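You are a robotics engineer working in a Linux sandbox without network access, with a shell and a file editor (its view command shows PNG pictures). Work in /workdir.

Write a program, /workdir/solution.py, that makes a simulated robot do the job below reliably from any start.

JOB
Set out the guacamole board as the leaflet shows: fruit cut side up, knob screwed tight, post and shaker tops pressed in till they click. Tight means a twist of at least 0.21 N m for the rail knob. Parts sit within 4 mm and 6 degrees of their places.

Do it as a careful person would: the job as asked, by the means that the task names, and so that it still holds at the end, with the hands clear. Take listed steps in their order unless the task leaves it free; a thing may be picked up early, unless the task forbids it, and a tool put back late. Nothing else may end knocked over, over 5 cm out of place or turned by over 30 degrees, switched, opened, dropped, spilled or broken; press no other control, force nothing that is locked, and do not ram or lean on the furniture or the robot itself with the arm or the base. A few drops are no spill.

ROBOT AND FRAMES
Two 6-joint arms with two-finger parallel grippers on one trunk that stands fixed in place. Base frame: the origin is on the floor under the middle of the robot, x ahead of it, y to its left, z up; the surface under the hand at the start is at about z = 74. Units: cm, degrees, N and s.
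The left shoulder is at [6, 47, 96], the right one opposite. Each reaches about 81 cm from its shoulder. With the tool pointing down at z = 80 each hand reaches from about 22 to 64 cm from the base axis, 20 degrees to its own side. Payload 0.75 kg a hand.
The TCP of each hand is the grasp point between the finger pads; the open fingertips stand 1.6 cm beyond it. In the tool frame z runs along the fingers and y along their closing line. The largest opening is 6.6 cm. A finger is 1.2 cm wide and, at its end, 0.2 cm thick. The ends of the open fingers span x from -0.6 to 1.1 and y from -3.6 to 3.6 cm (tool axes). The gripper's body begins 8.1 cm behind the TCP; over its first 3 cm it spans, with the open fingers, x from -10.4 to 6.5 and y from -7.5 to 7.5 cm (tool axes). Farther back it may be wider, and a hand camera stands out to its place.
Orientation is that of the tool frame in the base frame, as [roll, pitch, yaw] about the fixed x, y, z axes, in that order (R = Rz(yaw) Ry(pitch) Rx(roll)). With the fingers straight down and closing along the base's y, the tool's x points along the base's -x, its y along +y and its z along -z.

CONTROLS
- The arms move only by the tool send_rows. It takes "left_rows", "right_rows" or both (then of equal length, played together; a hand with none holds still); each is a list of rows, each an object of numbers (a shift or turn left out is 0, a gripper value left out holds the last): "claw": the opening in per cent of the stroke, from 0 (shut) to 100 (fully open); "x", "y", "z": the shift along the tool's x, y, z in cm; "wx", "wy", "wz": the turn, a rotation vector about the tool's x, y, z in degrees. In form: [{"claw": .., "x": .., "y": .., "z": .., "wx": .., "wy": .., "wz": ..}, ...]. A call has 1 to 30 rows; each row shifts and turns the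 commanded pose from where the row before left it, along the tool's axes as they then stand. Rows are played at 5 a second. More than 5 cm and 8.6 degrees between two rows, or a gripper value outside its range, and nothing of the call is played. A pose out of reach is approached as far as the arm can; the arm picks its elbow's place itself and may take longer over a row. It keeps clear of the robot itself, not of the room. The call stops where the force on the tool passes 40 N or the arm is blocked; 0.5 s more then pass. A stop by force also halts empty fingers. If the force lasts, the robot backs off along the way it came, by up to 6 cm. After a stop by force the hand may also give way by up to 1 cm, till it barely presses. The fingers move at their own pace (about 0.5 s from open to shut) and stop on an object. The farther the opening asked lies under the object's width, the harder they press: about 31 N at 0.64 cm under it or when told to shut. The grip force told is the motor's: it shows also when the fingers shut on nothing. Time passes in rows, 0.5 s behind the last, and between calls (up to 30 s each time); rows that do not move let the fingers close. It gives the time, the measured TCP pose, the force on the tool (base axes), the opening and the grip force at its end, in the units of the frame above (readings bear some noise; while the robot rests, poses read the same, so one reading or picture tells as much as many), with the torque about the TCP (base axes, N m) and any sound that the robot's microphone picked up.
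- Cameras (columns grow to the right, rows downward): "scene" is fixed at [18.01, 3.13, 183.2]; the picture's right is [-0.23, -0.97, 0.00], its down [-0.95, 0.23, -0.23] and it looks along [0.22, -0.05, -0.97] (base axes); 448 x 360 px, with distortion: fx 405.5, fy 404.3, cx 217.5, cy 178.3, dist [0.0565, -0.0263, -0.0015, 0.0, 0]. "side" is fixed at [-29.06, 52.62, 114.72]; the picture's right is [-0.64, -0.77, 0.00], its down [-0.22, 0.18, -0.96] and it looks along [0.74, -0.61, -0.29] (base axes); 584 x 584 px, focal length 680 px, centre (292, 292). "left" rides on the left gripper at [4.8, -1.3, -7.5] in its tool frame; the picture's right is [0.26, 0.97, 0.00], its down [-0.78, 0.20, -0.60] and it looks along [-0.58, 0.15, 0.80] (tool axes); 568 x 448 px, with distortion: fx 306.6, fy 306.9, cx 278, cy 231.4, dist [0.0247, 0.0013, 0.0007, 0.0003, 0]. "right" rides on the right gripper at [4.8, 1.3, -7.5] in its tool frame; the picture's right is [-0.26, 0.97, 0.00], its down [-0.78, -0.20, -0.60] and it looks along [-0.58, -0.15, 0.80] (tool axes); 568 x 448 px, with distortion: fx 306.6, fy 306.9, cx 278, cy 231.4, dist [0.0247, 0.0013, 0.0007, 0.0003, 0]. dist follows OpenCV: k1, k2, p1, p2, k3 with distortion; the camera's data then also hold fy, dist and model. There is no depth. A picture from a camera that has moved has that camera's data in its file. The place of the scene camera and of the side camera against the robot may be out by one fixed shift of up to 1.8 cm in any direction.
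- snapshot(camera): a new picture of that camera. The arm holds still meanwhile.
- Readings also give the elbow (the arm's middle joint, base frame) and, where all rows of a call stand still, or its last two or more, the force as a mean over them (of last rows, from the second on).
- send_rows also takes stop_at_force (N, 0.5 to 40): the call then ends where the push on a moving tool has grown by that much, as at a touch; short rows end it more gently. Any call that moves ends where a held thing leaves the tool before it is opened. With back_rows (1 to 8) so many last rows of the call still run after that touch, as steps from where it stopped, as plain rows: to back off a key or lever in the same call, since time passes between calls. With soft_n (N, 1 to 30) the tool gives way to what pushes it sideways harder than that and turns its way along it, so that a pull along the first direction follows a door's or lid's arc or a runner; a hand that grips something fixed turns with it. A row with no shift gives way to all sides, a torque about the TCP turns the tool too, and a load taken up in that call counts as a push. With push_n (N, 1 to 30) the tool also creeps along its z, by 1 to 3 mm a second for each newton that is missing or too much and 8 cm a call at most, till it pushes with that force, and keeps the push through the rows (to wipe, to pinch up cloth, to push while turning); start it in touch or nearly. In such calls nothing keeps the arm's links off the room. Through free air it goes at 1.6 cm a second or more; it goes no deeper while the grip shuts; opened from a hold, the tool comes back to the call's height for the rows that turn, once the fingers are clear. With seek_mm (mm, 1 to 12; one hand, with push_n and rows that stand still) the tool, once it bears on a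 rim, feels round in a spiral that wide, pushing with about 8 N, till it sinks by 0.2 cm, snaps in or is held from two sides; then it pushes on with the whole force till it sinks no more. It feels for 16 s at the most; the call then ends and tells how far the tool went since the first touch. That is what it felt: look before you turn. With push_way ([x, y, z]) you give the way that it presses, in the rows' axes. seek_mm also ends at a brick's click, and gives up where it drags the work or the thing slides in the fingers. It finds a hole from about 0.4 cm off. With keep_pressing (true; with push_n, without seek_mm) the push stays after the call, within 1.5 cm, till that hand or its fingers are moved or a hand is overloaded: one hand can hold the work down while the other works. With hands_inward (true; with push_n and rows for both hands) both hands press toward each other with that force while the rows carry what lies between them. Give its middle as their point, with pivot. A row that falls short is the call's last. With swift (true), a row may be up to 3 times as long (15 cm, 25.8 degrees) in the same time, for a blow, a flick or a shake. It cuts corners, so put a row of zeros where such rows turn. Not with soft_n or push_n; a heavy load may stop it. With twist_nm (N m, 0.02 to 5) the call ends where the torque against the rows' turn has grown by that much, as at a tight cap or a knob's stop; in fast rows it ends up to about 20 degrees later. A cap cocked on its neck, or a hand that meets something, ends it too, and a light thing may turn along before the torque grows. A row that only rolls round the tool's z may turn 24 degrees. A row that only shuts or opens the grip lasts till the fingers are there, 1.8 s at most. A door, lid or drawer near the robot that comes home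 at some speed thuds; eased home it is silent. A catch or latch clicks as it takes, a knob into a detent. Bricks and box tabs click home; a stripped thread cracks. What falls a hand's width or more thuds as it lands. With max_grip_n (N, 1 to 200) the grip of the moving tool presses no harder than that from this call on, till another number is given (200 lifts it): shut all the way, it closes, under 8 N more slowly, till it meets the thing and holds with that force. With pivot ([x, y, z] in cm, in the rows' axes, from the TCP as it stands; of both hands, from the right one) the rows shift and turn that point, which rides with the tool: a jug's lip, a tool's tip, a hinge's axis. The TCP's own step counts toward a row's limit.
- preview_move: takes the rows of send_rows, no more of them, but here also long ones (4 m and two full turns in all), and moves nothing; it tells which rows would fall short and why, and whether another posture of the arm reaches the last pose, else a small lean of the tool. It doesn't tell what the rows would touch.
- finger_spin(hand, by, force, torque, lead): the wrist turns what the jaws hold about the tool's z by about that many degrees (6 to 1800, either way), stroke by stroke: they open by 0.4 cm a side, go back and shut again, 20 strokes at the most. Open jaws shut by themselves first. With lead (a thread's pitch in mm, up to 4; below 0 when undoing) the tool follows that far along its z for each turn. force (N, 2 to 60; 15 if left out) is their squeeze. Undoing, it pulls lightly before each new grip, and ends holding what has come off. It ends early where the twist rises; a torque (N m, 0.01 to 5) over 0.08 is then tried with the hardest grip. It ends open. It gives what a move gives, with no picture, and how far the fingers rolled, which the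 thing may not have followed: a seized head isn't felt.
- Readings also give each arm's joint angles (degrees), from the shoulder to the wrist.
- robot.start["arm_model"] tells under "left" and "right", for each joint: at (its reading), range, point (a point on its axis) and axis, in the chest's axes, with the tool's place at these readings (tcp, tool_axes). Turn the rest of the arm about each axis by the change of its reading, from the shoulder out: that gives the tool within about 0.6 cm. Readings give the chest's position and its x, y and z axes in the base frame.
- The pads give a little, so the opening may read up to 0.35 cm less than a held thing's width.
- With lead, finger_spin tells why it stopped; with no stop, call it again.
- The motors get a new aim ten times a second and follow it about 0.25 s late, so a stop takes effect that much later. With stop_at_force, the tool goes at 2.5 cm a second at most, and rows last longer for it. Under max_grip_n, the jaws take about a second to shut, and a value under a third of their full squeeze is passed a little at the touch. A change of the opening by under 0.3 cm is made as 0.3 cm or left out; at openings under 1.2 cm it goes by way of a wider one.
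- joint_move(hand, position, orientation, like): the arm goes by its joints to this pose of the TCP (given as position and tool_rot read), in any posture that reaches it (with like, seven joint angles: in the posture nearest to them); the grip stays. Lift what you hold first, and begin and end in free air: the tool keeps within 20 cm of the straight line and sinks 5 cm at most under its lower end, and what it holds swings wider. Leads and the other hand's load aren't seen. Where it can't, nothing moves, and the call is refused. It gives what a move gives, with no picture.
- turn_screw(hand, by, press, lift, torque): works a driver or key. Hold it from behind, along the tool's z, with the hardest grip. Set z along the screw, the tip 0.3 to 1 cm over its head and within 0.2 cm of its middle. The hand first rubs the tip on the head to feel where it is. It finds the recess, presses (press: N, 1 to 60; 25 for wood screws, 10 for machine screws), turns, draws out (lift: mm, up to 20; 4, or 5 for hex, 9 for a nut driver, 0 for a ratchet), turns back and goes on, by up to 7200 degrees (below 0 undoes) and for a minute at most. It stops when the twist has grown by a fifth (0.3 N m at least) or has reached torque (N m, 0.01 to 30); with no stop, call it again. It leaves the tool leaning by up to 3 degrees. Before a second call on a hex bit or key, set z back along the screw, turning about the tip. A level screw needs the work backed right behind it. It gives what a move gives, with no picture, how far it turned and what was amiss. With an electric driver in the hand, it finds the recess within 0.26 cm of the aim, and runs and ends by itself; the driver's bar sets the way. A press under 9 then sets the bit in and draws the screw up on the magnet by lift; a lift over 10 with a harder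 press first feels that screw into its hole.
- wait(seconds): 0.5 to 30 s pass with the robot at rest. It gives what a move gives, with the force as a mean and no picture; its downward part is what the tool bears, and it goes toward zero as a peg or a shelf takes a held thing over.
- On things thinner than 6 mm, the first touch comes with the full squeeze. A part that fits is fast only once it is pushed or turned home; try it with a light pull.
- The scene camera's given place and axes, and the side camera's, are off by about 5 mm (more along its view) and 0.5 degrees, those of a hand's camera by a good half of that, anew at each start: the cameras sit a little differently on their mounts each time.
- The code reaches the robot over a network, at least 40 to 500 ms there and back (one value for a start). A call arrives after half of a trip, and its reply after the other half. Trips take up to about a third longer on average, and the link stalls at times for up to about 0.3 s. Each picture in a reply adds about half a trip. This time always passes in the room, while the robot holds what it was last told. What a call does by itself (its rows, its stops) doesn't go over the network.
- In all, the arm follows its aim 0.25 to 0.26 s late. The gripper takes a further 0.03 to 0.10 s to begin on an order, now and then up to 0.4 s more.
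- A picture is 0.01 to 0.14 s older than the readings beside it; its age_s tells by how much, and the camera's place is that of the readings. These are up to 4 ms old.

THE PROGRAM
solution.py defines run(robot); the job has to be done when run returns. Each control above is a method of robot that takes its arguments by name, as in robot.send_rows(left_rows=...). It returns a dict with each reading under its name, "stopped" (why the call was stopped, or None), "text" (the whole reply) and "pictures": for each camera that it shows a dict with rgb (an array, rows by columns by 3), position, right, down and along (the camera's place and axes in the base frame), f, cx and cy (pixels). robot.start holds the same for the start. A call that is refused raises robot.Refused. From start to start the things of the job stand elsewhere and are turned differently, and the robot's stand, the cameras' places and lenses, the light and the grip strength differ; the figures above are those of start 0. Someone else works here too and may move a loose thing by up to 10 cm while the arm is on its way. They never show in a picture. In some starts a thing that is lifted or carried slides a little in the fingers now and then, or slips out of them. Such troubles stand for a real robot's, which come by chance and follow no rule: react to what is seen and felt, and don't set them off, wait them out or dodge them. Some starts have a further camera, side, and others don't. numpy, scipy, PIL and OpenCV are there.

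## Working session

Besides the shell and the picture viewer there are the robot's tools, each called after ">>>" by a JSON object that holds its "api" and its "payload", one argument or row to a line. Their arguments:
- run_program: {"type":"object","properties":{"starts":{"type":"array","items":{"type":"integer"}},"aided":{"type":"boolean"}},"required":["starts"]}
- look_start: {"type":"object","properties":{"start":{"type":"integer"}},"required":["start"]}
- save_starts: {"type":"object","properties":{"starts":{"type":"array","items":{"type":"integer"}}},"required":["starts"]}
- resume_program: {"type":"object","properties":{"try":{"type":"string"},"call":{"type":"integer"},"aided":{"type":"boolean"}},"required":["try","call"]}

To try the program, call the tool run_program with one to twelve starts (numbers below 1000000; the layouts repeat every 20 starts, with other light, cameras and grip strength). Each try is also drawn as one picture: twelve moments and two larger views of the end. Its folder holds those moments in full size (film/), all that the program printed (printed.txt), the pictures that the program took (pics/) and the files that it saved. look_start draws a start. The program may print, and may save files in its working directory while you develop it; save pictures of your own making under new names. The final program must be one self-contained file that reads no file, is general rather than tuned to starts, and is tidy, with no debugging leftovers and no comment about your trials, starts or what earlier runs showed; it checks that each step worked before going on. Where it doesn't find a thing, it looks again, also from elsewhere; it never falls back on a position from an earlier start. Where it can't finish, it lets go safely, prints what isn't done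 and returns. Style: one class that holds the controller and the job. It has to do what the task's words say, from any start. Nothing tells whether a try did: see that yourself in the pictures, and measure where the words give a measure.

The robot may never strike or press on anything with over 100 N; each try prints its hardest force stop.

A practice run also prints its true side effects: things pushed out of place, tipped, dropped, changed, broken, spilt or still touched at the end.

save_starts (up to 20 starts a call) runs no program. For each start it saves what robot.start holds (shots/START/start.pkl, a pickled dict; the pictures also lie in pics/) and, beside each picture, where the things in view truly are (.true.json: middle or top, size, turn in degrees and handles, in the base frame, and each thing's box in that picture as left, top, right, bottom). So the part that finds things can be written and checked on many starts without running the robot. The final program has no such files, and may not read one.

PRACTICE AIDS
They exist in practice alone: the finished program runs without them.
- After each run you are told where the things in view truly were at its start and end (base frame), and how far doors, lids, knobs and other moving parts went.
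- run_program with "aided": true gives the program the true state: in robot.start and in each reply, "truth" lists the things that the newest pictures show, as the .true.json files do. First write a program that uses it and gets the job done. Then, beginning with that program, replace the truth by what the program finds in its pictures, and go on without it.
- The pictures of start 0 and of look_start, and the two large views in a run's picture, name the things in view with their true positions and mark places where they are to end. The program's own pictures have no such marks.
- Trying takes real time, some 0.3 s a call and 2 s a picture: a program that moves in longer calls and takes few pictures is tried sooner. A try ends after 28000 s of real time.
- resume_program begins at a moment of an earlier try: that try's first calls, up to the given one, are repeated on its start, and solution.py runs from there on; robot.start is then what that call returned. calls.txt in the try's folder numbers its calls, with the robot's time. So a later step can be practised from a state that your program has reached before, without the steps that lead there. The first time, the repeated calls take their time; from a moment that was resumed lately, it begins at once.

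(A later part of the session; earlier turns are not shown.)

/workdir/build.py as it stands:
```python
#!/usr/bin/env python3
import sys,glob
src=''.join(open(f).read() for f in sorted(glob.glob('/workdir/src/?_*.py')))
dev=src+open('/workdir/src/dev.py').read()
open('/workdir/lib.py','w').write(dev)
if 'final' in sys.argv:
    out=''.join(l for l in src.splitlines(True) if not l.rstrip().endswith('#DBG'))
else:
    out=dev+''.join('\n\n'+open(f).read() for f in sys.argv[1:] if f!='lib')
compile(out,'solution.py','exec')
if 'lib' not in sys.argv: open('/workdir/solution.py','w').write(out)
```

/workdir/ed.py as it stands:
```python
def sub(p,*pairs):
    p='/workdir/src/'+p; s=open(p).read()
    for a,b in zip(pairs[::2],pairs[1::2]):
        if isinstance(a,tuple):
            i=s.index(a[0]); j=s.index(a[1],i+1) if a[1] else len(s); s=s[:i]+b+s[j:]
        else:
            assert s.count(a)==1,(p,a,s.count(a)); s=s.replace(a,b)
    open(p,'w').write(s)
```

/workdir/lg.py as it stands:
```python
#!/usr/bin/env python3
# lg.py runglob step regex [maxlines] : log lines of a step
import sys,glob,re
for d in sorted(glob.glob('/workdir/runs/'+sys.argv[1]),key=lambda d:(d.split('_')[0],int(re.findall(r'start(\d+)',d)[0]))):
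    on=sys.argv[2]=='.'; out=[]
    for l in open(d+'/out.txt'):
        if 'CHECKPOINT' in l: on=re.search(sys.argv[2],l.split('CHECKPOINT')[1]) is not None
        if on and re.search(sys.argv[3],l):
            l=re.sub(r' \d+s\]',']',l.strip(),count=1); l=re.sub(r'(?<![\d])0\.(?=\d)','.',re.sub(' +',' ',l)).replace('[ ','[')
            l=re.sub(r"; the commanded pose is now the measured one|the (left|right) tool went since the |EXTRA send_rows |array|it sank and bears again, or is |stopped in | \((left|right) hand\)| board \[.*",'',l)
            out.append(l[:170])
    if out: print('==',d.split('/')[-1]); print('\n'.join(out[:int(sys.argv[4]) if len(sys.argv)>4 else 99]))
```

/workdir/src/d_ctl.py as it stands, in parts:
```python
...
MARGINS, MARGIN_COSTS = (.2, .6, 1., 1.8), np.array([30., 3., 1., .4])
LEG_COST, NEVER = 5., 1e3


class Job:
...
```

>>> {"api": "run_program", "payload": {
  "starts": [0,1,2,4,5,6,8,10,12,14],
  "aided": true
}}

```text
start 0: the program ran to its end; ended at 205 s after 119 calls; force stops 0; side effects: none; picture: runs/018_start0/film.png
truly, at the start (base frame, cm): guacamole board middle [49.4, -8.3, 75.2], turned -92.0 degrees; cup rail middle [30.2, -8.5, 74.6], turned -90.0 degrees; onion cup middle [54.7, -35.2, 77.1], turned -90.0 degrees; tomato cup middle [45.8, 17.9, 77.1], turned -90.0 degrees; cilantro cup middle [38.2, 18.0, 77.1], turned -90.0 degrees; chili cup middle [57.0, -44.7, 77.1], turned -139.0 degrees; stone mortar middle [56.2, 31.0, 77.3], turned -145.0 degrees; stone pestle middle [47.2, -47.2, 78.0], turned -90.0 degrees; halved avocado middle [39.1, 27.9, 75.9], turned 90.0 degrees; halved lime middle [37.8, -33.3, 75.8], turned 3.0 degrees; halved avocado middle [31.7, 28.0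, 75.9], turned 90.0 degrees; halved lime middle [33.8, -44.6, 75.8], turned -90.0 degrees; salt pot middle [48.6, -33.4, 76.6], turned 65.0 degrees; pepper pot middle [49.3, -40.2, 76.6], turned 6.0 degrees; rail post middle [62.0, 14.9, 76.9], turned 73.0 degrees; rail knob middle [29.6, 19.8, 76.3], turned -124.0 degrees
truly, at the end (base frame, cm): guacamole board middle [49.4, -8.3, 75.2], turned -92.0 degrees; cup rail middle [57.1, -8.6, 79.2], turned 87.0 degrees; onion cup middle [54.7, -35.2, 77.1], turned -90.0 degrees; tomato cup middle [45.8, 17.9, 77.1], turned -90.0 degrees; cilantro cup middle [38.2, 18.0, 77.1], turned -90.0 degrees; chili cup middle [57.0, -44.7, 77.1], turned -139.0 degrees; stone mortar middle [56.2, 31.0, 77.3], turned -145.0 degrees; stone pestle middle [47.2, -47.2, 78.0], turned -90.0 degrees; halved avocado middle [39.1, 27.9, 75.9], turned 90.0 degrees; halved lime middle [37.8, -33.3, 75.8], turned 3.0 degrees; halved avocado middle [31.7, 28.0, 75.9], turned 90.0 degrees; halved lime middle [33.8, -44.6, 75.8], turned -90.0 degrees; salt pot middle [48.6, -33.4, 76.6], turned 65.0 degrees; pepper pot middle [49.3, -40.2, 76.6], turned 6.0 degrees; rail post middle [57.2, -8.6, 78.2], turned -3.0 degrees; rail knob middle [57.2, -8.6, 82.4], turned -159.0 degrees
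CRASH y", line 1567, in do_step
    if self.screw(thing):
       ~~~~~~~~~~^^^^^^^
  File "solution.py", line 1549, in screw
    resisted = stroke(200, 3, TIGHT) if firm else stroke(16, 7.5, SNUG)
                                                                  ^^^^
NameError: name 'SNUG' is not defined

start 1: the program ran to its end; ended at 217 s after 117 calls; force stops 0; side effects: none; picture: runs/018_start1/film.png
truly, at the start (base frame, cm): guacamole board middle [42.9, -4.0, 75.2], turned -86.0 degrees; cup rail middle [24.6, -5.0, 74.6], turned -90.0 degrees; onion cup middle [49.7, -30.2, 77.1], turned -90.0 degrees; tomato cup middle [42.7, 23.5, 77.1], turned -96.0 degrees; cilantro cup middle [34.6, 25.4, 77.1], turned -91.0 degrees; chili cup middle [62.0, -31.3, 76.6], turned -15.0 degrees; stone mortar middle [47.5, 39.2, 77.4], turned 116.0 degrees; stone pestle middle [42.2, -42.2, 78.0], turned -90.0 degrees; halved avocado middle [35.6, 35.3, 75.9], turned 89.0 degrees; halved lime middle [28.8, -30.8, 75.8], turned -90.0 degrees; halved avocado middle [28.2, 35.5, 75.9], turned 89.0 degrees; halved lime middle [28.5, -43.7, 75.8], turned 78.0 degrees; salt pot middle [42.4, -29.4, 76.6], turned -90.0 degrees; pepper pot middle [42.4, -35.8, 76.6], turned -90.0 degrees; rail post middle [51.3, 28.3, 77.4], turned 131.0 degrees; rail knob middle [26.4, 24.4, 76.3], turned 114.0 degrees
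truly, at the end (base frame, cm): guacamole board middle [42.9, -4.0, 75.2], turned -86.0 degrees; cup rail middle [50.7, -3.4, 79.3], turned 95.0 degrees; onion cup middle [49.7, -30.2, 77.1], turned -90.0 degrees; tomato cup middle [42.7, 23.5, 77.1], turned -96.0 degrees; cilantro cup middle [34.6, 25.4, 77.1], turned -91.0 degrees; chili cup middle [62.0, -31.3, 76.6], turned -15.0 degrees; stone mortar middle [47.5, 39.2, 77.4], turned 116.0 degrees; stone pestle middle [42.2, -42.2, 78.0], turned -90.0 degrees; halved avocado middle [35.6, 35.3, 75.9], turned 89.0 degrees; halved lime middle [28.8, -30.8, 75.8], turned -90.0 degrees; halved avocado middle [28.2, 35.5, 75.9], turned 89.0 degrees; halved lime middle [28.5, -43.7, 75.8], turned 78.0 degrees; salt pot middle [42.4, -29.4, 76.6], turned -90.0 degrees; pepper pot middle [42.4, -35.8, 76.6], turned -90.0 degrees; rail post middle [50.7, -3.4, 78.4], turned 5.0 degrees; rail knob middle [50.7, -3.4, 82.5], turned -152.0 degrees
CRASH y", line 1567, in do_step
    if self.screw(thing):
       ~~~~~~~~~~^^^^^^^
  File "solution.py", line 1549, in screw
    resisted = stroke(200, 3, TIGHT) if firm else stroke(16, 7.5, SNUG)
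                                                                  ^^^^
NameError: name 'SNUG' is not defined

start 2: the program ran to its end; ended at 1440 s after 712 calls; force stops 0; side effects: none; picture: runs/018_start2/film.png
truly, at the start (base frame, cm): guacamole board middle [54.5, -4.1, 75.2], turned -89.0 degrees; cup rail middle [35.4, -5.2, 74.6], turned -99.0 degrees; onion cup middle [58.9, -30.4, 77.1], turned -92.0 degrees; tomato cup middle [52.4, 23.0, 77.1], turned -70.0 degrees; cilantro cup middle [45.1, 23.8, 77.1], turned -86.0 degrees; chili cup middle [73.2, -31.6, 76.6], turned 10.0 degrees; stone mortar middle [63.5, 38.7, 77.3], turned 92.0 degrees; stone pestle middle [51.1, -42.2, 78.0], turned -92.0 degrees; halved avocado middle [45.1, 33.8, 75.9], turned 94.0 degrees; halved lime middle [38.0, -30.4, 75.8], turned -92.0 degrees; halved avocado middle [37.8, 33.2, 75.9], turned 94.0 degrees; halved lime middle [34.8, -40.8, 75.9], turned 160.0 degrees; salt pot middle [51.7, -34.5, 76.6], turned -137.0 degrees; pepper pot middle [44.3, -36.8, 76.6], turned 132.0 degrees; rail post middle [60.4, 22.2, 77.4], turned 32.0 degrees; rail knob middle [35.7, 20.4, 76.3], turned -117.0 degrees
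truly, at the end (base frame, cm): guacamole board middle [54.5, -4.0, 75.2], turned -89.0 degrees; cup rail middle [62.3, -3.9, 79.2], turned -89.0 degrees; onion cup middle [58.9, -30.4, 77.1], turned -92.0 degrees; tomato cup middle [52.4, 23.0, 77.1], turned -70.0 degrees; cilantro cup middle [45.1, 23.8, 77.1], turned -86.0 degrees; chili cup middle [73.2, -31.6, 76.6], turned 10.0 degrees; stone mortar middle [50.3, -4.1, 78.2], turned 30.0 degrees; stone pestle middle [56.2, -10.3, 78.8], turned -50.0 degrees; halved avocado middle [53.7, 7.2, 76.7], turned 89.0 degrees; halved lime middle [46.4, -18.8, 76.7], turned -83.0 degrees; halved avocado middle [46.5, 7.2, 76.7], turned 89.0 degrees; halved lime middle [46.7, -12.9, 76.7], turned -138.0 degrees; salt pot middle [52.5, -14.0, 77.4], turned -86.0 degrees; pepper pot middle [51.1, -17.8, 78.0], turned 40.0 degrees; rail post middle [62.4, -3.9, 78.2], turned 1.0 degrees; rail knob middle [62.4, -3.9, 82.3], turned -137.0 degrees
Trying again: the pepper pot did not go in.
Trying again: the pepper pot did not go in.
Not done: knob, onion cup, tomato cup, cilantro cup, chili cup, pepper pot, shaker top.

start 4: the program ran to its end; ended at 195 s after 119 calls; force stops 0; side effects: none; picture: runs/018_start4/film.png
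truly, at the start (base frame, cm): guacamole board middle [48.6, -7.7, 75.2], turned -86.0 degrees; cup rail middle [29.7, -1.1, 74.6], turned -87.0 degrees; onion cup middle [64.4, -32.5, 76.6], turned -155.0 degrees; tomato cup middle [46.9, 21.4, 77.1], turned -87.0 degrees; cilantro cup middle [41.1, 18.8, 77.1], turned -93.0 degrees; chili cup middle [53.9, -42.8, 77.1], turned -115.0 degrees; stone mortar middle [59.5, 35.8, 77.1], turned 8.0 degrees; stone pestle middle [46.3, -46.2, 78.0], turned -88.0 degrees; halved avocado middle [39.6, 31.0, 75.9], turned 93.0 degrees; halved lime middle [32.6, -35.2, 75.8], turned -88.0 degrees; halved avocado middle [32.2, 30.6, 75.9], turned 93.0 degrees; halved lime middle [32.8, -44.0, 75.8], turned -88.0 degrees; salt pot middle [46.1, -33.4, 76.6], turned -88.0 degrees; pepper pot middle [46.3, -39.8, 76.6], turned -88.0 degrees; rail post middle [56.0, 19.9, 77.4], turned -49.0 degrees; rail knob middle [32.1, 20.6, 76.3], turned -87.0 degrees
truly, at the end (base frame, cm): guacamole board middle [48.6, -7.7, 75.2], turned -86.0 degrees; cup rail middle [56.4, -7.2, 79.2], turned 94.0 degrees; onion cup middle [64.4, -32.5, 76.6], turned -155.0 degrees; tomato cup middle [46.9, 21.4, 77.1], turned -87.0 degrees; cilantro cup middle [41.1, 18.8, 77.1], turned -93.0 degrees; chili cup middle [53.9, -42.8, 77.1], turned -115.0 degrees; stone mortar middle [59.5, 35.8, 77.1], turned 8.0 degrees; stone pestle middle [46.3, -46.2, 78.0], turned -88.0 degrees; halved avocado middle [39.6, 31.0, 75.9], turned 93.0 degrees; halved lime middle [32.6, -35.2, 75.8], turned -88.0 degrees; halved avocado middle [32.2, 30.6, 75.9], turned 93.0 degrees; halved lime middle [32.8, -44.0, 75.8], turned -88.0 degrees; salt pot middle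 [46.1, -33.4, 76.6], turned -88.0 degrees; pepper pot middle [46.3, -39.8, 76.6], turned -88.0 degrees; rail post middle [56.4, -7.2, 78.2], turned -86.0 degrees; rail knob middle [56.4, -7.2, 82.4], turned -157.0 degrees
CRASH y", line 1567, in do_step
    if self.screw(thing):
       ~~~~~~~~~~^^^^^^^
  File "solution.py", line 1549, in screw
    resisted = stroke(200, 3, TIGHT) if firm else stroke(16, 7.5, SNUG)
                                                                  ^^^^
NameError: name 'SNUG' is not defined

start 5: the program ran to its end; ended at 245 s after 126 calls; force stops 0; side effects: none; picture: runs/018_start5/film.png
truly, at the start (base frame, cm): guacamole board middle [49.1, -9.0, 75.2], turned -95.0 degrees; cup rail middle [29.7, -12.2, 74.6], turned -92.0 degrees; onion cup middle [55.4, -32.5, 77.1], turned 44.0 degrees; tomato cup middle [46.4, 19.4, 77.1], turned -93.0 degrees; cilantro cup middle [38.8, 19.9, 77.1], turned -93.0 degrees; chili cup middle [68.3, -44.8, 76.6], turned -9.0 degrees; stone mortar middle [53.9, 30.8, 77.4], turned -111.0 degrees; stone pestle middle [47.2, -47.2, 78.0], turned -90.0 degrees; halved avocado middle [40.2, 29.7, 75.9], turned 87.0 degrees; halved lime middle [32.4, -34.3, 75.8], turned 149.0 degrees; halved avocado middle [32.8, 30.2, 75.9], turned 87.0 degrees; halved lime middle [35.3, -46.6, 75.8], turned 164.0 degrees; salt pot middle [47.4, -34.4, 76.6], turned -90.0 degrees; pepper pot middle [47.4, -40.8, 76.6], turned -90.0 degrees; rail post middle [55.9, 19.1, 77.4], turned 94.0 degrees; rail knob middle [31.3, 18.7, 76.3], turned -27.0 degrees
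truly, at the end (base frame, cm): guacamole board middle [49.0, -9.0, 75.2], turned -95.0 degrees; cup rail middle [56.8, -9.6, 79.2], turned 85.0 degrees; onion cup middle [55.4, -32.5, 77.1], turned 44.0 degrees; tomato cup middle [46.4, 19.4, 77.1], turned -93.0 degrees; cilantro cup middle [38.8, 19.9, 77.1], turned -93.0 degrees; chili cup middle [68.3, -44.8, 76.6], turned -9.0 degrees; stone mortar middle [53.9, 30.8, 77.4], turned -111.0 degrees; stone pestle middle [47.2, -47.2, 78.0], turned -90.0 degrees; halved avocado middle [40.2, 29.7, 75.9], turned 87.0 degrees; halved lime middle [32.4, -34.3, 75.8], turned 149.0 degrees; halved avocado middle [32.8, 30.2, 75.9], turned 87.0 degrees; halved lime middle [35.3, -46.6, 75.8], turned 164.0 degrees; salt pot middle [47.4, -34.4, 76.6], turned -90.0 degrees; pepper pot middle [47.4, -40.8, 76.6], turned -90.0 degrees; rail post middle [56.8, -9.6, 78.2], turned -4.0 degrees; rail knob middle [56.8, -9.6, 82.4], turned -60.0 degrees
CRASH y", line 1567, in do_step
    if self.screw(thing):
       ~~~~~~~~~~^^^^^^^
  File "solution.py", line 1549, in screw
    resisted = stroke(200, 3, TIGHT) if firm else stroke(16, 7.5, SNUG)
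                                                                  ^^^^
NameError: name 'SNUG' is not defined

start 6: the program ran to its end; ended at 1007 s after 526 calls; force stops 0; side effects: none; picture: runs/018_start6/film.png
truly, at the start (base frame, cm): guacamole board middle [54.2, -3.7, 75.2], turned -88.0 degrees; cup rail middle [35.8, -0.7, 74.6], turned -89.0 degrees; onion cup middle [59.7, -30.2, 77.1], turned -90.0 degrees; tomato cup middle [52.3, 20.9, 77.1], turned -12.0 degrees; cilantro cup middle [44.2, 22.2, 77.1], turned -87.0 degrees; chili cup middle [73.6, -37.0, 76.6], turned 15.0 degrees; stone mortar middle [56.7, 39.8, 77.3], turned -63.0 degrees; stone pestle middle [55.4, -41.7, 78.0], turned 40.0 degrees; halved avocado middle [44.5, 32.2, 75.9], turned 93.0 degrees; halved lime middle [38.8, -30.8, 75.8], turned -90.0 degrees; halved avocado middle [34.8, 31.1, 75.9], turned -88.0 degrees; halved lime middle [38.5, -43.8, 75.8], turned -54.0 degrees; salt pot middle [52.4, -29.4, 76.6], turned -90.0 degrees; pepper pot middle [54.0, -34.6, 76.6], turned 69.0 degrees; rail post middle [66.4, 25.2, 76.9], turned 9.0 degrees; rail knob middle [37.0, 21.9, 76.3], turned -87.0 degrees
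truly, at the end (base frame, cm): guacamole board middle [54.2, -3.7, 75.2], turned -88.0 degrees; cup rail middle [62.0, -3.5, 79.2], turned -88.0 degrees; onion cup middle [59.7, -30.2, 77.1], turned -90.0 degrees; tomato cup middle [52.3, 20.9, 77.1], turned -12.0 degrees; cilantro cup middle [44.1, 22.2, 77.1], turned -87.0 degrees; chili cup middle [73.6, -37.0, 76.6], turned 15.0 degrees; stone mortar middle [49.9, -3.7, 78.2], turned 151.0 degrees; stone pestle middle [56.1, -10.0, 78.8], turned 46.0 degrees; halved avocado middle [52.8, 7.6, 76.7], turned 93.0 degrees; halved lime middle [46.5, -19.0, 76.7], turned 50.0 degrees; halved avocado middle [45.7, 7.2, 76.7], turned 93.0 degrees; halved lime middle [46.2, -12.7, 76.7], turned 38.0 degrees; salt pot middle [52.3, -13.8, 77.4], turned 14.0 degrees; pepper pot middle [52.5, -18.8, 77.4], turned 117.0 degrees; rail post middle [62.0, -3.4, 78.2], turned -178.0 degrees; rail knob middle [62.0, -3.4, 82.3], turned 172.0 degrees
Trying again: the lime is not seen where it was.
Not done: knob, onion cup, tomato cup, cilantro cup, chili cup.

start 8: the program ran to its end; ended at 188 s after 117 calls; force stops 0; side effects: none; picture: runs/018_start8/film.png
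truly, at the start (base frame, cm): guacamole board middle [48.8, -8.8, 75.2], turned -88.0 degrees; cup rail middle [30.6, -8.1, 74.6], turned -89.0 degrees; onion cup middle [53.2, -34.4, 77.1], turned -88.0 degrees; tomato cup middle [47.6, 19.0, 77.1], turned -106.0 degrees; cilantro cup middle [39.3, 16.8, 77.1], turned -91.0 degrees; chili cup middle [53.5, -42.2, 77.1], turned -88.0 degrees; stone mortar middle [53.3, 29.0, 77.4], turned 11.0 degrees; stone pestle middle [46.2, -46.7, 78.0], turned -88.0 degrees; halved avocado middle [40.4, 26.7, 75.9], turned 89.0 degrees; halved lime middle [32.4, -35.9, 75.8], turned -88.0 degrees; halved avocado middle [33.0, 26.9, 75.9], turned 89.0 degrees; halved lime middle [32.7, -44.7, 75.8], turned -88.0 degrees; salt pot middle [47.4, -32.9, 76.6], turned 32.0 degrees; pepper pot middle [46.2, -40.3, 76.6], turned -88.0 degrees; rail post middle [62.7, 17.3, 76.9], turned 129.0 degrees; rail knob middle [32.5, 15.6, 76.3], turned -169.0 degrees
truly, at the end (base frame, cm): guacamole board middle [48.8, -8.8, 75.2], turned -88.0 degrees; cup rail middle [56.6, -8.5, 79.2], turned -89.0 degrees; onion cup middle [53.2, -34.4, 77.1], turned -88.0 degrees; tomato cup middle [47.6, 19.0, 77.1], turned -106.0 degrees; cilantro cup middle [39.3, 16.8, 77.1], turned -91.0 degrees; chili cup middle [53.5, -42.2, 77.1], turned -88.0 degrees; stone mortar middle [53.3, 29.0, 77.4], turned 11.0 degrees; stone pestle middle [46.2, -46.7, 78.0], turned -88.0 degrees; halved avocado middle [40.4, 26.7, 75.9], turned 89.0 degrees; halved lime middle [32.4, -35.9, 75.8], turned -88.0 degrees; halved avocado middle [33.0, 26.9, 75.9], turned 89.0 degrees; halved lime middle [32.7, -44.7, 75.8], turned -88.0 degrees; salt pot middle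 [47.4, -32.9, 76.6], turned 32.0 degrees; pepper pot middle [46.2, -40.3, 76.6], turned -88.0 degrees; rail post middle [56.6, -8.4, 78.2], turned 92.0 degrees; rail knob middle [56.6, -8.4, 82.4], turned 154.0 degrees
CRASH y", line 1567, in do_step
    if self.screw(thing):
       ~~~~~~~~~~^^^^^^^
  File "solution.py", line 1549, in screw
    resisted = stroke(200, 3, TIGHT) if firm else stroke(16, 7.5, SNUG)
                                                                  ^^^^
NameError: name 'SNUG' is not defined

start 10: the program ran to its end; ended at 276 s after 154 calls; force stops 0; side effects: none; picture: runs/018_start10/film.png
truly, at the start (base frame, cm): guacamole board middle [48.1, -11.9, 75.2], turned -85.0 degrees; cup rail middle [29.2, -14.8, 74.6], turned -88.0 degrees; onion cup middle [61.9, -40.4, 76.6], turned 53.0 degrees; tomato cup middle [47.6, 15.5, 77.1], turned -94.0 degrees; cilantro cup middle [40.0, 16.1, 77.1], turned -94.0 degrees; chili cup middle [70.7, -45.6, 76.6], turned -142.0 degrees; stone mortar middle [52.5, 24.8, 77.4], turned -94.0 degrees; stone pestle middle [47.2, -52.2, 78.0], turned -90.0 degrees; halved avocado middle [41.6, 26.0, 75.9], turned 86.0 degrees; halved lime middle [33.4, -43.2, 75.8], turned -179.0 degrees; halved avocado middle [32.9, 26.1, 75.9], turned -9.0 degrees; halved lime middle [33.8, -49.6, 75.8], turned -90.0 degrees; salt pot middle [48.2, -40.1, 76.6], turned -36.0 degrees; pepper pot middle [52.2, -46.6, 76.6], turned 66.0 degrees; rail post middle [56.3, 12.9, 77.4], turned 8.0 degrees; rail knob middle [34.5, 14.9, 76.3], turned 179.0 degrees
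truly, at the end (base frame, cm): guacamole board middle [48.1, -11.9, 75.2], turned -85.0 degrees; cup rail middle [55.8, -11.3, 79.2], turned -86.0 degrees; onion cup middle [61.9, -40.4, 76.6], turned 53.0 degrees; tomato cup middle [47.6, 15.5, 77.1], turned -94.0 degrees; cilantro cup middle [40.0, 16.1, 77.1], turned -94.0 degrees; chili cup middle [70.7, -45.6, 76.6], turned -142.0 degrees; stone mortar middle [52.5, 24.8, 77.4], turned -94.0 degrees; stone pestle middle [47.2, -52.2, 78.0], turned -90.0 degrees; halved avocado middle [41.6, 26.0, 75.9], turned 86.0 degrees; halved lime middle [33.4, -43.2, 75.8], turned -179.0 degrees; halved avocado middle [32.9, 26.1, 75.9], turned -9.0 degrees; halved lime middle [33.8, -49.6, 75.8], turned -90.0 degrees; salt pot middle [48.2, -40.1, 76.6], turned -36.0 degrees; pepper pot middle [52.2, -46.6, 76.6], turned 66.0 degrees; rail post middle [55.9, -11.3, 78.2], turned -85.0 degrees; rail knob middle [55.9, -11.3, 82.4], turned 134.0 degrees
Trying again: the knob is not seen where it was.
CRASH y", line 1567, in do_step
    if self.screw(thing):
       ~~~~~~~~~~^^^^^^^
  File "solution.py", line 1549, in screw
    resisted = stroke(200, 3, TIGHT) if firm else stroke(16, 7.5, SNUG)
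                                                                  ^^^^
NameError: name 'SNUG' is not defined

start 12: the program ran to its end; ended at 1578 s after 1085 calls; force stops 0; side effects: none; picture: runs/018_start12/film.png
truly, at the start (base frame, cm): guacamole board middle [48.2, -2.2, 75.2], turned -88.0 degrees; cup rail middle [30.3, 1.4, 74.6], turned -89.0 degrees; onion cup middle [53.1, -27.1, 77.1], turned 135.0 degrees; tomato cup middle [46.6, 24.4, 77.1], turned 90.0 degrees; cilantro cup middle [38.2, 24.6, 77.1], turned -87.0 degrees; chili cup middle [66.1, -33.0, 76.6], turned -86.0 degrees; stone mortar middle [50.2, 38.3, 77.4], turned -174.0 degrees; stone pestle middle [46.8, -41.6, 78.0], turned -90.0 degrees; halved avocado middle [38.4, 34.6, 75.9], turned 93.0 degrees; halved lime middle [33.5, -30.1, 75.8], turned -90.0 degrees; halved avocado middle [31.0, 34.1, 75.9], turned 93.0 degrees; halved lime middle [32.1, -40.9, 75.8], turned -60.0 degrees; salt pot middle [54.2, -40.2, 76.6], turned -151.0 degrees; pepper pot middle [47.1, -35.2, 76.6], turned -90.0 degrees; rail post middle [63.4, 30.9, 76.9], turned 40.0 degrees; rail knob middle [30.1, 23.2, 76.3], turned 41.0 degrees
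truly, at the end (base frame, cm): guacamole board middle [47.8, -2.6, 75.2], turned -89.0 degrees; cup rail middle [53.1, -5.7, 78.7], turned -85.0 degrees; onion cup middle [57.1, -25.6, 77.1], turned 136.0 degrees; tomato cup middle [46.6, 24.4, 77.1], turned 90.0 degrees; cilantro cup middle [38.1, 24.6, 77.1], turned -87.0 degrees; chili cup middle [66.1, -33.0, 76.6], turned -86.0 degrees; stone mortar middle [43.7, -2.6, 78.2], turned 150.0 degrees; stone pestle middle [49.5, -9.0, 78.8], turned -106.0 degrees; halved avocado middle [46.9, 8.6, 76.7], turned 88.0 degrees; halved lime middle [39.4, -17.6, 76.9], turned 11.0 degrees; halved avocado middle [39.7, 8.5, 76.7], turned 91.0 degrees; halved lime middle [39.6, -11.5, 76.7], turned -37.0 degrees; salt pot middle [45.7, -12.6, 77.4], turned -87.0 degrees; pepper pot middle [45.7, -18.2, 77.7], turned 155.0 degrees; rail post middle [55.7, -2.4, 78.4], turned 2.0 degrees; rail knob middle [30.0, 23.2, 76.3], turned 41.0 degrees
Trying again: the rail slipped out of the fingers.
Trying again: the rail is not seen where it was.
Trying again: the rail is not seen where it was.
Trying again: the rail is not seen where it was.
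Trying again: the avocado did not go in.
Trying again: the avocado did not go in.
Trying again: the pepper pot did not go in.
Not done: rail, knob, onion cup, tomato cup, cilantro cup, chili cup, salt pot, pepper pot, shaker top, lime.

start 14: the program ran to its end; ended at 299 s after 141 calls; force stops 0; side effects: none; picture: runs/018_start14/film.png
truly, at the start (base frame, cm): guacamole board middle [53.2, -8.5, 75.2], turned -90.0 degrees; cup rail middle [35.1, -11.3, 74.6], turned -85.0 degrees; onion cup middle [67.4, -43.5, 76.6], turned -8.0 degrees; tomato cup middle [51.2, 18.2, 77.1], turned -87.0 degrees; cilantro cup middle [43.6, 17.7, 77.1], turned -87.0 degrees; chili cup middle [61.6, -33.6, 77.1], turned -110.0 degrees; stone mortar middle [54.8, 28.0, 77.4], turned -87.0 degrees; stone pestle middle [51.5, -46.9, 78.0], turned -91.0 degrees; halved avocado middle [44.1, 27.3, 75.9], turned -84.0 degrees; halved lime middle [38.4, -35.2, 75.8], turned -91.0 degrees; halved avocado middle [35.2, 29.2, 75.9], turned 105.0 degrees; halved lime middle [38.2, -44.0, 75.8], turned -91.0 degrees; salt pot middle [53.7, -34.8, 76.6], turned 20.0 degrees; pepper pot middle [51.9, -40.5, 76.6], turned -91.0 degrees; rail post middle [61.1, 16.2, 77.4], turned -64.0 degrees; rail knob middle [35.6, 14.3, 76.3], turned 115.0 degrees
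truly, at the end (base frame, cm): guacamole board middle [52.9, -8.7, 75.2], turned -90.0 degrees; cup rail middle [60.7, -8.8, 79.1], turned -89.0 degrees; onion cup middle [67.4, -43.5, 76.6], turned -8.0 degrees; tomato cup middle [51.2, 18.2, 77.1], turned -87.0 degrees; cilantro cup middle [43.6, 17.7, 77.1], turned -87.0 degrees; chili cup middle [61.6, -33.6, 77.1], turned -110.0 degrees; stone mortar middle [54.8, 28.0, 77.4], turned -87.0 degrees; stone pestle middle [51.5, -46.9, 78.0], turned -91.0 degrees; halved avocado middle [44.1, 27.3, 75.9], turned -84.0 degrees; halved lime middle [38.4, -35.2, 75.8], turned -91.0 degrees; halved avocado middle [35.2, 29.2, 75.9], turned 105.0 degrees; halved lime middle [38.2, -44.0, 75.8], turned -91.0 degrees; salt pot middle [53.7, -34.8, 76.6], turned 20.0 degrees; pepper pot middle [51.9, -40.5, 76.6], turned -91.0 degrees; rail post middle [60.7, -8.7, 78.2], turned -91.0 degrees; rail knob middle [60.7, -8.7, 82.3], turned 50.0 degrees
Trying again: the knob is not seen where it was.
CRASH y", line 1567, in do_step
    if self.screw(thing):
       ~~~~~~~~~~^^^^^^^
  File "solution.py", line 1549, in screw
    resisted = stroke(200, 3, TIGHT) if firm else stroke(16, 7.5, SNUG)
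                                                                  ^^^^
NameError: name 'SNUG' is not defined
```

```bash
cd /workdir && cat >> build.py <<'E'
import dis,builtins,re
def _names(c):
    for i in dis.get_instructions(c):
        if i.opname in('LOAD_GLOBAL',): yield i.argval
    for k in c.co_consts:
        if hasattr(k,'co_code'): yield from _names(k)
G={'__name__':'x'}; c=compile(out,'solution.py','exec'); exec(c,G)
bad={n for n in _names(c) if n not in G and not hasattr(builtins,n)}
assigned={a for l in out.splitlines() if ' = ' in l for a in re.findall(r'self\.(\w+)',l.rsplit(' = ',1)[0])}
bad|={a for a in re.findall(r'self\.(\w+)',out) if a not in assigned and not hasattr(G['Job'],a)}
if bad: print('UNDEFINED',bad); sys.exit(1)
E
cat > /tmp/e.py <<'E'
from ed import sub
sub('d_ctl.py',"LEG_COST, NEVER = 5., 1e3\n","LEG_COST, NEVER = 5., 1e3\nSNUG, TIGHT = .13, .3                                   # N m against the knob's turn\n")
E
./build.py; ./py /tmp/e.py; ./build.py; ./lg.py '018_start[26]' 'knob' 'LEG|plan|seen \[|SET|TRUTH|refind|DONE' 30 | cut -c1-150;  ./lg.py '018_start1[04]' 'knob' 'LEG|seen \[|SET|TRUTH|refind|DONE|believed|search' 12 | cut -c1-150
```

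```text
UNDEFINED {'TIGHT', 'SNUG'}
== 018_start2
[100] TRUTH rail knob [-18.15 24.98 -.05] foot -1.85 yaw -28.00 tilt 0
[100] plan knob 9.43 2
[100] LEG knob right True lean 50.00 [2.27 2.16]
[102] refind knob [.68 .64 .67 .63] [-.02 .1 -.04 0. 0. 1.08] like .17
[104] refind knob [.54 .49 .51 .49] [-.13 -.16 .04 0. 0. .08] like .09
[113] seen [-.03 -.05 .01 -.25 .51 .46]
[113] TRUTH rail knob [7.8 -0. 5.95] foot 4.15 yaw -48.00 tilt 0
[116] refind knob [.53 .55 .53 .51] [.09 -0. -.03 -1.01 -1.2 .58] like .22
[116] SET knob True True [.06 -.05 -.02 -1.3 -.66 1.02]
[116] TRUTH rail knob [7.8 -0. 5.95] foot 4.15 yaw -48.00 tilt 0
[664] refind pepper pot [.59 .57 .59 .57] [-.01 .1 -.07 .23 .17 .7 ] like .47
== 018_start6
[108] TRUTH rail knob [-16.48 26.07 -.05] foot -1.85 yaw 1.00 tilt 0
[108] plan knob 10.64 13
[108] LEG knob left True lean 55.00 [2.14 3.5 ]
[110] refind knob [.54 .58 .54 .58] [-.14 -.38 .11 -1.7 1.33 -.5 ] like .26
[112] refind knob [.57 .5 .57 .5 ] [.08 .13 -.06 1.72 -1.3 2.42] like .12
[123] seen [-.12 .12 -.07 .32 .55 -.15]
[123] TRUTH rail knob [7.8 -.02 5.95] foot 4.15 yaw 260.00 tilt 0
[126] refind knob [.55 .55 .51 .47] [-.11 .09 .1 .59 1.33 -.36] like .52
[126] SET knob True True [-.22 .21 .03 .94 1.87 -.51]
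[126] TRUTH rail knob [7.81 .08 5.95] foot 4.15 yaw 260.00 tilt 0
== 018_start10
[98] TRUTH rail knob [-11.11 27.93 -.05] foot -1.85 yaw 264.00 tilt 0
[98] believed [-11.23 27.77 -1.84] -4.98 .00
[98] LEG knob right True lean 30.00 [1.23 .65]
[100] refind knob [.06 .01 .1 .05] [1.41 -.82 .36 0. 0. -.09] like .04
[106] refind knob [.1 .05 .15 .09] [.91 1.61 -.04 0. 0. -.19] like .07
[114] search knob [(.85, .61)] [36.1 20.45 74.51]
[114] TRUTH rail knob [-9.15 33.06 -.05] foot -1.85 yaw 263.00 tilt 0
[114] believed [-9.33 32.99 -1.84] -5.25 .00
[114] LEG knob left False lean 5.00 [.05 .16]
[116] refind knob [.83 .78 .83 .78] [.03 -.04 -.02 0. 0. .03] like .47
[118] refind knob [.76 .7 .76 .7 ] [.04 -.03 -.04 0. 0. -.05] like .62
[129] refind knob [.78 .75 .77 .71] [.13 .1 .02 -1.05 -1.16 .12] like .68
== 018_start14
[105] TRUTH rail knob [-17.5 22.85 -.05] foot -1.85 yaw 205.00 tilt 0
[105] believed [-17.41 22.83 -1.85] 2.42 .00
[105] LEG knob right True lean 30.00 [.9 .81]
[107] refind knob [.09 .04 .1 .08] [1.59 -.7 .22 0. 0. -0. ] like .07
[113] refind knob [.08 .11 .08 .11] [-.01 -.53 -0. -16.86 -2.96 -.04] like .05
[121] search knob [(.83, .68), (.35, .32), (.05, .11)] [36.62 20.09 74.54]
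[121] TRUTH rail knob [-16.55 28.76 -.05] foot -1.85 yaw 202.00 tilt 0
[121] believed [-16.43 28.88 -1.81] .46 .00
[121] LEG knob right True lean 50.00 [2.34 2.45]
[123] refind knob [.69 .71 .62 .65] [-.14 -.34 .02 -1.47 .6 1.27] like .39
[125] refind knob [.57 .52 .57 .53] [.02 .14 -.02 1.48 -.57 .47] like .15
[134] seen [-.09 0. -.03 .07 .89 -.3 ]
```

```bash
cd /workdir && ./lg.py '018_start2' 'pepper' 'LEG|seen \[|SET|TRUTH|line up|closed|view r' 40 | cut -c1-120;  ./lg.py '018_start12' 'rail' 'LEG|seen \[|SET|TRUTH|TROUBLE|closed|line up|EXTRA|search|plan' 22 | cut -c1-120
```

```text
== 018_start2
[237] TRUTH pepper pot [-10.8 -32.58 .25] foot -1.85 yaw 221.00 tilt 0
[237] LEG pepper pot right True lean 5.00 [.04 .19]
[239] view right False q .57 seen .01 sup 4.01 False
[241] view right False q .00 seen .00 sup .00 False
[243] closed 3.30 33.10 [-.06 .03 -.09 .03 .09 .9 ]
[245] view right True q .93 seen .28 sup 154.25 False
[245] line up [.19 .03 -.29 .41 .62 0. ]
[255] view right True q .93 seen .22 sup 117.33 False
[255] seen [-.14 -.03 .18 -.9 1.14 -1.49]
[255] TRUTH pepper pot [-2.31 -14.96 1.15] foot -.95 yaw 267.00 tilt 1
[258] view right True q .90 seen .34 sup 162.64 False
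[258] SET pepper pot True True [-.02 .05 .11 -0. 0. -1.66]
[258] TRUTH pepper pot [-2.31 -14.95 1.05] foot -1.05 yaw 267.00 tilt 0
[449] TRUTH pepper pot [-2.39 -15.06 1.05] foot -1.05 yaw 267.00 tilt 0
[449] LEG pepper pot right True lean 5.00 [1.47 2.23]
[451] view right True q .95 seen .12 sup 65.57 False
[453] view right True q .93 seen .13 sup 69.97 False
[454] closed 3.33 32.70 [.1 -.01 .04 -.92 -.19 -.23]
[455] view right True q .92 seen .11 sup 62.23 False
[455] line up [.23 .03 .73 2.03 -5.72 0. ]
[457] view right True q .90 seen .10 sup 56.42 False
[457] line up [.17 .06 .67 -.2 .85 0. ]
[465] view right True q .94 seen .09 sup 52.53 False
[465] seen [-.23 -.09 1.34 3.38 -3.84 -12.63]
[465] TRUTH pepper pot [-2.39 -15.16 1.25] foot -1.05 yaw 266.00 tilt 6
[467] view right True q .93 seen .09 sup 55.05 False
[467] line up [.29 .05 -.8 -4.64 5.17 0. ]
[469] view right True q .95 seen .09 sup 55.83 False
[469] line up [.4 .1 -.96 2.08 -2. 0. ]
[471] view right True q .95 seen .09 sup 56.00 False
[471] line up [.37 .15 -.09 1.53 -1.49 0. ]
[482] view right True q .92 seen .07 sup 40.33 False
[482] seen [.76 .01 2.76 .66 -.08 -13.18]
[482] TRUTH pepper pot [-1.18 -14.88 2.15] foot -.05 yaw 262.00 tilt 1
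[484] view right True q .91 seen .06 sup 34.73 False
[484] line up [-1.04 -.12 -1.01 .28 .38 0. ]
[486] view right True q .91 seen .07 sup 39.09 False
[486] line up [-.56 -.01 -1.08 -.2 .75 0. ]
[488] view right True q .93 seen .07 sup 39.95 False
[488] line up [-.35 0. -1.14 -.26 -.75 0. ]
== 018_start12
[70] TRUTH cup rail [-17.76 4.25 -1.75] foot -2.35 yaw -1.00 tilt 0
[70] plan rail 11.41 10
[70] LEG rail right True lean 20.00 [2.68 3.73]
[75] closed 1.71 29.00 [-.16 -.02 .08 .11 -.12 .1 ]
[77] line up [-.29 .21 .05 1.11 2.43 .83]
[85] line up [.13 .11 -.12 -.42 -1.41 -.84]
[93] {'first touch': [.07, -.11, -.73], 'heard': 'pop', 'row 2': 'held from two sides'} ([.01, .03, -.07], [-3.1, -2.3, 
[95] seen [.1 -.02 .14 7.89 -2.19 1.08]
[95] TRUTH cup rail [7.8 -.08 3.05] foot .35 yaw 2.00 tilt 8
[97] line up [-.05 .01 .12 -4.36 5.85 -1.86]
[99] line up [.3 .09 .16 .25 .17 -.29]
[103] line up [.27 .18 .7 -.25 .95 -.35]
[109] seen [-.21 -.1 1.1 9.15 -10.72 1.77]
[109] TRUTH cup rail [7.5 -.27 3.95] foot .55 yaw 3.00 tilt 14
[111] line up [.36 .18 2.06 -2.17 8.25 -1.48]
[113] line up [2.33 1.85 -.1 1.95 .1 .54]
[115] line up [1.94 1.27 .62 -2. 1.39 -.29]
[117] line up [2.03 1.82 -1.56 -1.17 1.94 .18]
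[126] line up [.96 .88 .54 -1.7 4.48 -.21]
[128] line up [2.15 1.53 -.75 -1.24 .91 -.03]
[130] line up [2.2 1.66 -.71 -2.91 1.82 .16]
[132] line up [2.99 2.44 -.46 -5.98 3.22 .08]
```

```bash
cd /workdir && ./lg.py '018_start*' 'post|rail|knob' 'LEG|entered|EXTRA|seen \[' 22 | grep -v '^==.*start12' | sed 's/^\[[0-9]*\] //; s/ (\[.*//; s/True lean//; s/held from two sides/H/' | awk '{printf "%s%s", (/^LEG|^==/?"\n":" | "), substr($0,1,62)}' | sed -E 's/(entered|seen) \[([^ ]+ [^ ]+ [^ ]+)[^]]*\]/\1 \2/g; s/entered/E/g; s/first touch/ft/g' | cut -c1-260
```

```text
== 018_start0
LEG post left False lean 25.00 [.58 .39]
LEG post right  25.00 [.33 1.24] | E -.05 -.02 .35 | seen -.04 0. .13 | {'heard': 'snap'}
LEG rail right  25.00 [.97 1.09] | E -.14 -.1 2.04 | E -.08 -.07 .58 | seen -.08 -.04 .05
LEG knob right  35.00 [1.74 .94] | E -.17 -.19 .07 | seen -.08 -.08 .03
== 018_start1
LEG post left  35.00 [1.13 2.25] | E .11 -0. 1.33 | {'ft': [.18, -.2, -.88], 'row 2': 'H'} | seen .24 .11 .5 | {'heard': 'snap'}
LEG rail right  20.00 [.86 .8 ] | E -.25 -.21 1.74 | E -.02 .01 .77 | seen .04 -.03 .04
LEG knob left  30.00 [1.12 .92] | E -.01 .06 .28 | {'ft': [-.01, -.09, .01], 'heard': 'pop'} | seen -.12 .09 .21
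== 018_start2
LEG post left False lean 15.00 [.32 .39]
LEG post right  40.00 [4.9 7.76] | E -.18 -.1 .25 | seen 0. -.02 .13 | {'heard': 'snap'}
LEG rail right  30.00 [3.08 4.44] | E -.19 -.02 1.87 | E -.1 -.05 .67 | seen -.06 -.03 .32
LEG knob right  50.00 [2.27 2.16] | {'heard': 'pop'} | E -.13 -.02 .01 | seen -.03 -.05 .01 | {'heard': 'snap'}
== 018_start4
LEG post left False lean 15.00 [.18 .25]
LEG post right  20.00 [.23 1.15] | E -.08 0. .48 | seen -.06 -.02 .16 | {'heard': 'snap'}
LEG rail right  20.00 [.95 .96] | E -.23 -.23 1.56 | E .03 -.02 .55 | seen -.06 -.04 .02
LEG knob right  45.00 [1.74 2.01] | E -.18 .01 -.05 | seen -.1 0. -0.
== 018_start5
LEG post left False lean 15.00 [.25 .32]
LEG post right  20.00 [.22 1.13] | E -.04 -.05 .61 | seen -.07 -.02 .17 | {'heard': 'snap'}
LEG rail right  20.00 [.81 .98] | E -.29 -.11 1.71 | E -.1 -.04 .81 | {'ft': [-.15, .09, .0], 'row 2': 'H'} | seen .07 -.02 .18
LEG knob right  35.00 [1.5 .96] | {'heard': 'pop'} | E -.12 -.06 0. | seen -.07 -.03 .02 | {'heard': 'snap'}
== 018_start6
LEG post left False lean 25.00 [.81 .45]
LEG post right  55.00 [2.25 4.55] | E -.03 -.03 .39 | seen -.09 -.14 .06 | {'right hand out of reach, approached as far as the arm can': 
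LEG rail right  30.00 [2.94 4.24] | E -.13 .01 1.75 | E -.11 -.07 .31 | seen .11 -.08 .01
LEG knob left  55.00 [2.14 3.5 ] | {'heard': 'pop'} | E -.05 .21 -.16 | seen -.12 .12 -.07 | {'heard': 'snap'}
== 018_start8
LEG post left False lean 25.00 [.67 .39]
LEG post right  25.00 [.33 1.16] | E -.07 -.08 .55 | seen -.06 -.02 .17 | {'heard': 'snap'}
LEG rail right  25.00 [.96 1.03] | E -.09 -.11 1.74 | E -.08 -.05 .53 | seen .07 -.03 .02
LEG knob right  30.00 [1.11 .71] | E -.18 -.09 .06 | seen -.13 -.06 .07
== 018_start10
LEG post left False lean 20.00 [.51 .5 ]
LEG post right  15.00 [.15 .73] | E -.07 -.02 .52 | seen -.07 -0. .17 | {'heard': 'snap'}
LEG rail right  15.00 [.49 .62] | E -.09 .05 1.72 | E -.06 -.04 .44 | seen .03 -.03 .07
LEG knob right  30.00 [1.23 .65]
LEG knob left False lean 5.00 [.05 .16]
LEG knob right  15.00 [.2 .48] | {'heard': 'pop'} | E -.06 -.08 -.02 | seen -.05 -.03 .02 | {'heard': 'snap'}
LEG post left False lean 15.00 [.36 .15]
LEG post right  35.00 [.79 2.59] | E .01 -.02 .61 | seen -0. -.04 .1 | {'heard': 'snap'}
LEG rail right  20.00 [2.68 3.73] | E -0. -.07 1.9 | E 0. .05 .97 | {'ft': [.07, -.11, -.73], 'heard': 'pop', 'row 2': 'H | seen .1 -.02 .14 | E -.29 -.15 1.1 | E -.07 -.06 .72 | seen -.21 -.1 1.1 | E -.99 -.84 1.42 | E -3.02 -2.17 .61 | seen -2.97 -2.39 .92 |
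LEG rail right  35.00 [2.25 1.98]
LEG rail right  20.00 [2.32 3.7 ]
LEG rail left  30.00 [3.68 4.36]
== 018_start14
LEG post left False lean 25.00 [.72 .53]
LEG post right  30.00 [.52 2.05] | E -.09 .07 .9 | {'ft': [-.42, -.28, -.02]} | seen -.06 .02 .17 | {'heard': 'snap'}
LEG rail right  30.00 [1.06 1.59] | E -.11 -.03 1.95 | E -.07 -.03 .71 | seen -.08 -.04 .12
LEG knob right  30.00 [.9 .81]
LEG knob right  50.00 [2.34 2.45] | E -.08 -.03 .04 | {'heard': 'pop'} | seen -.09 0. -.03 | {'heard': 'snap'}
```

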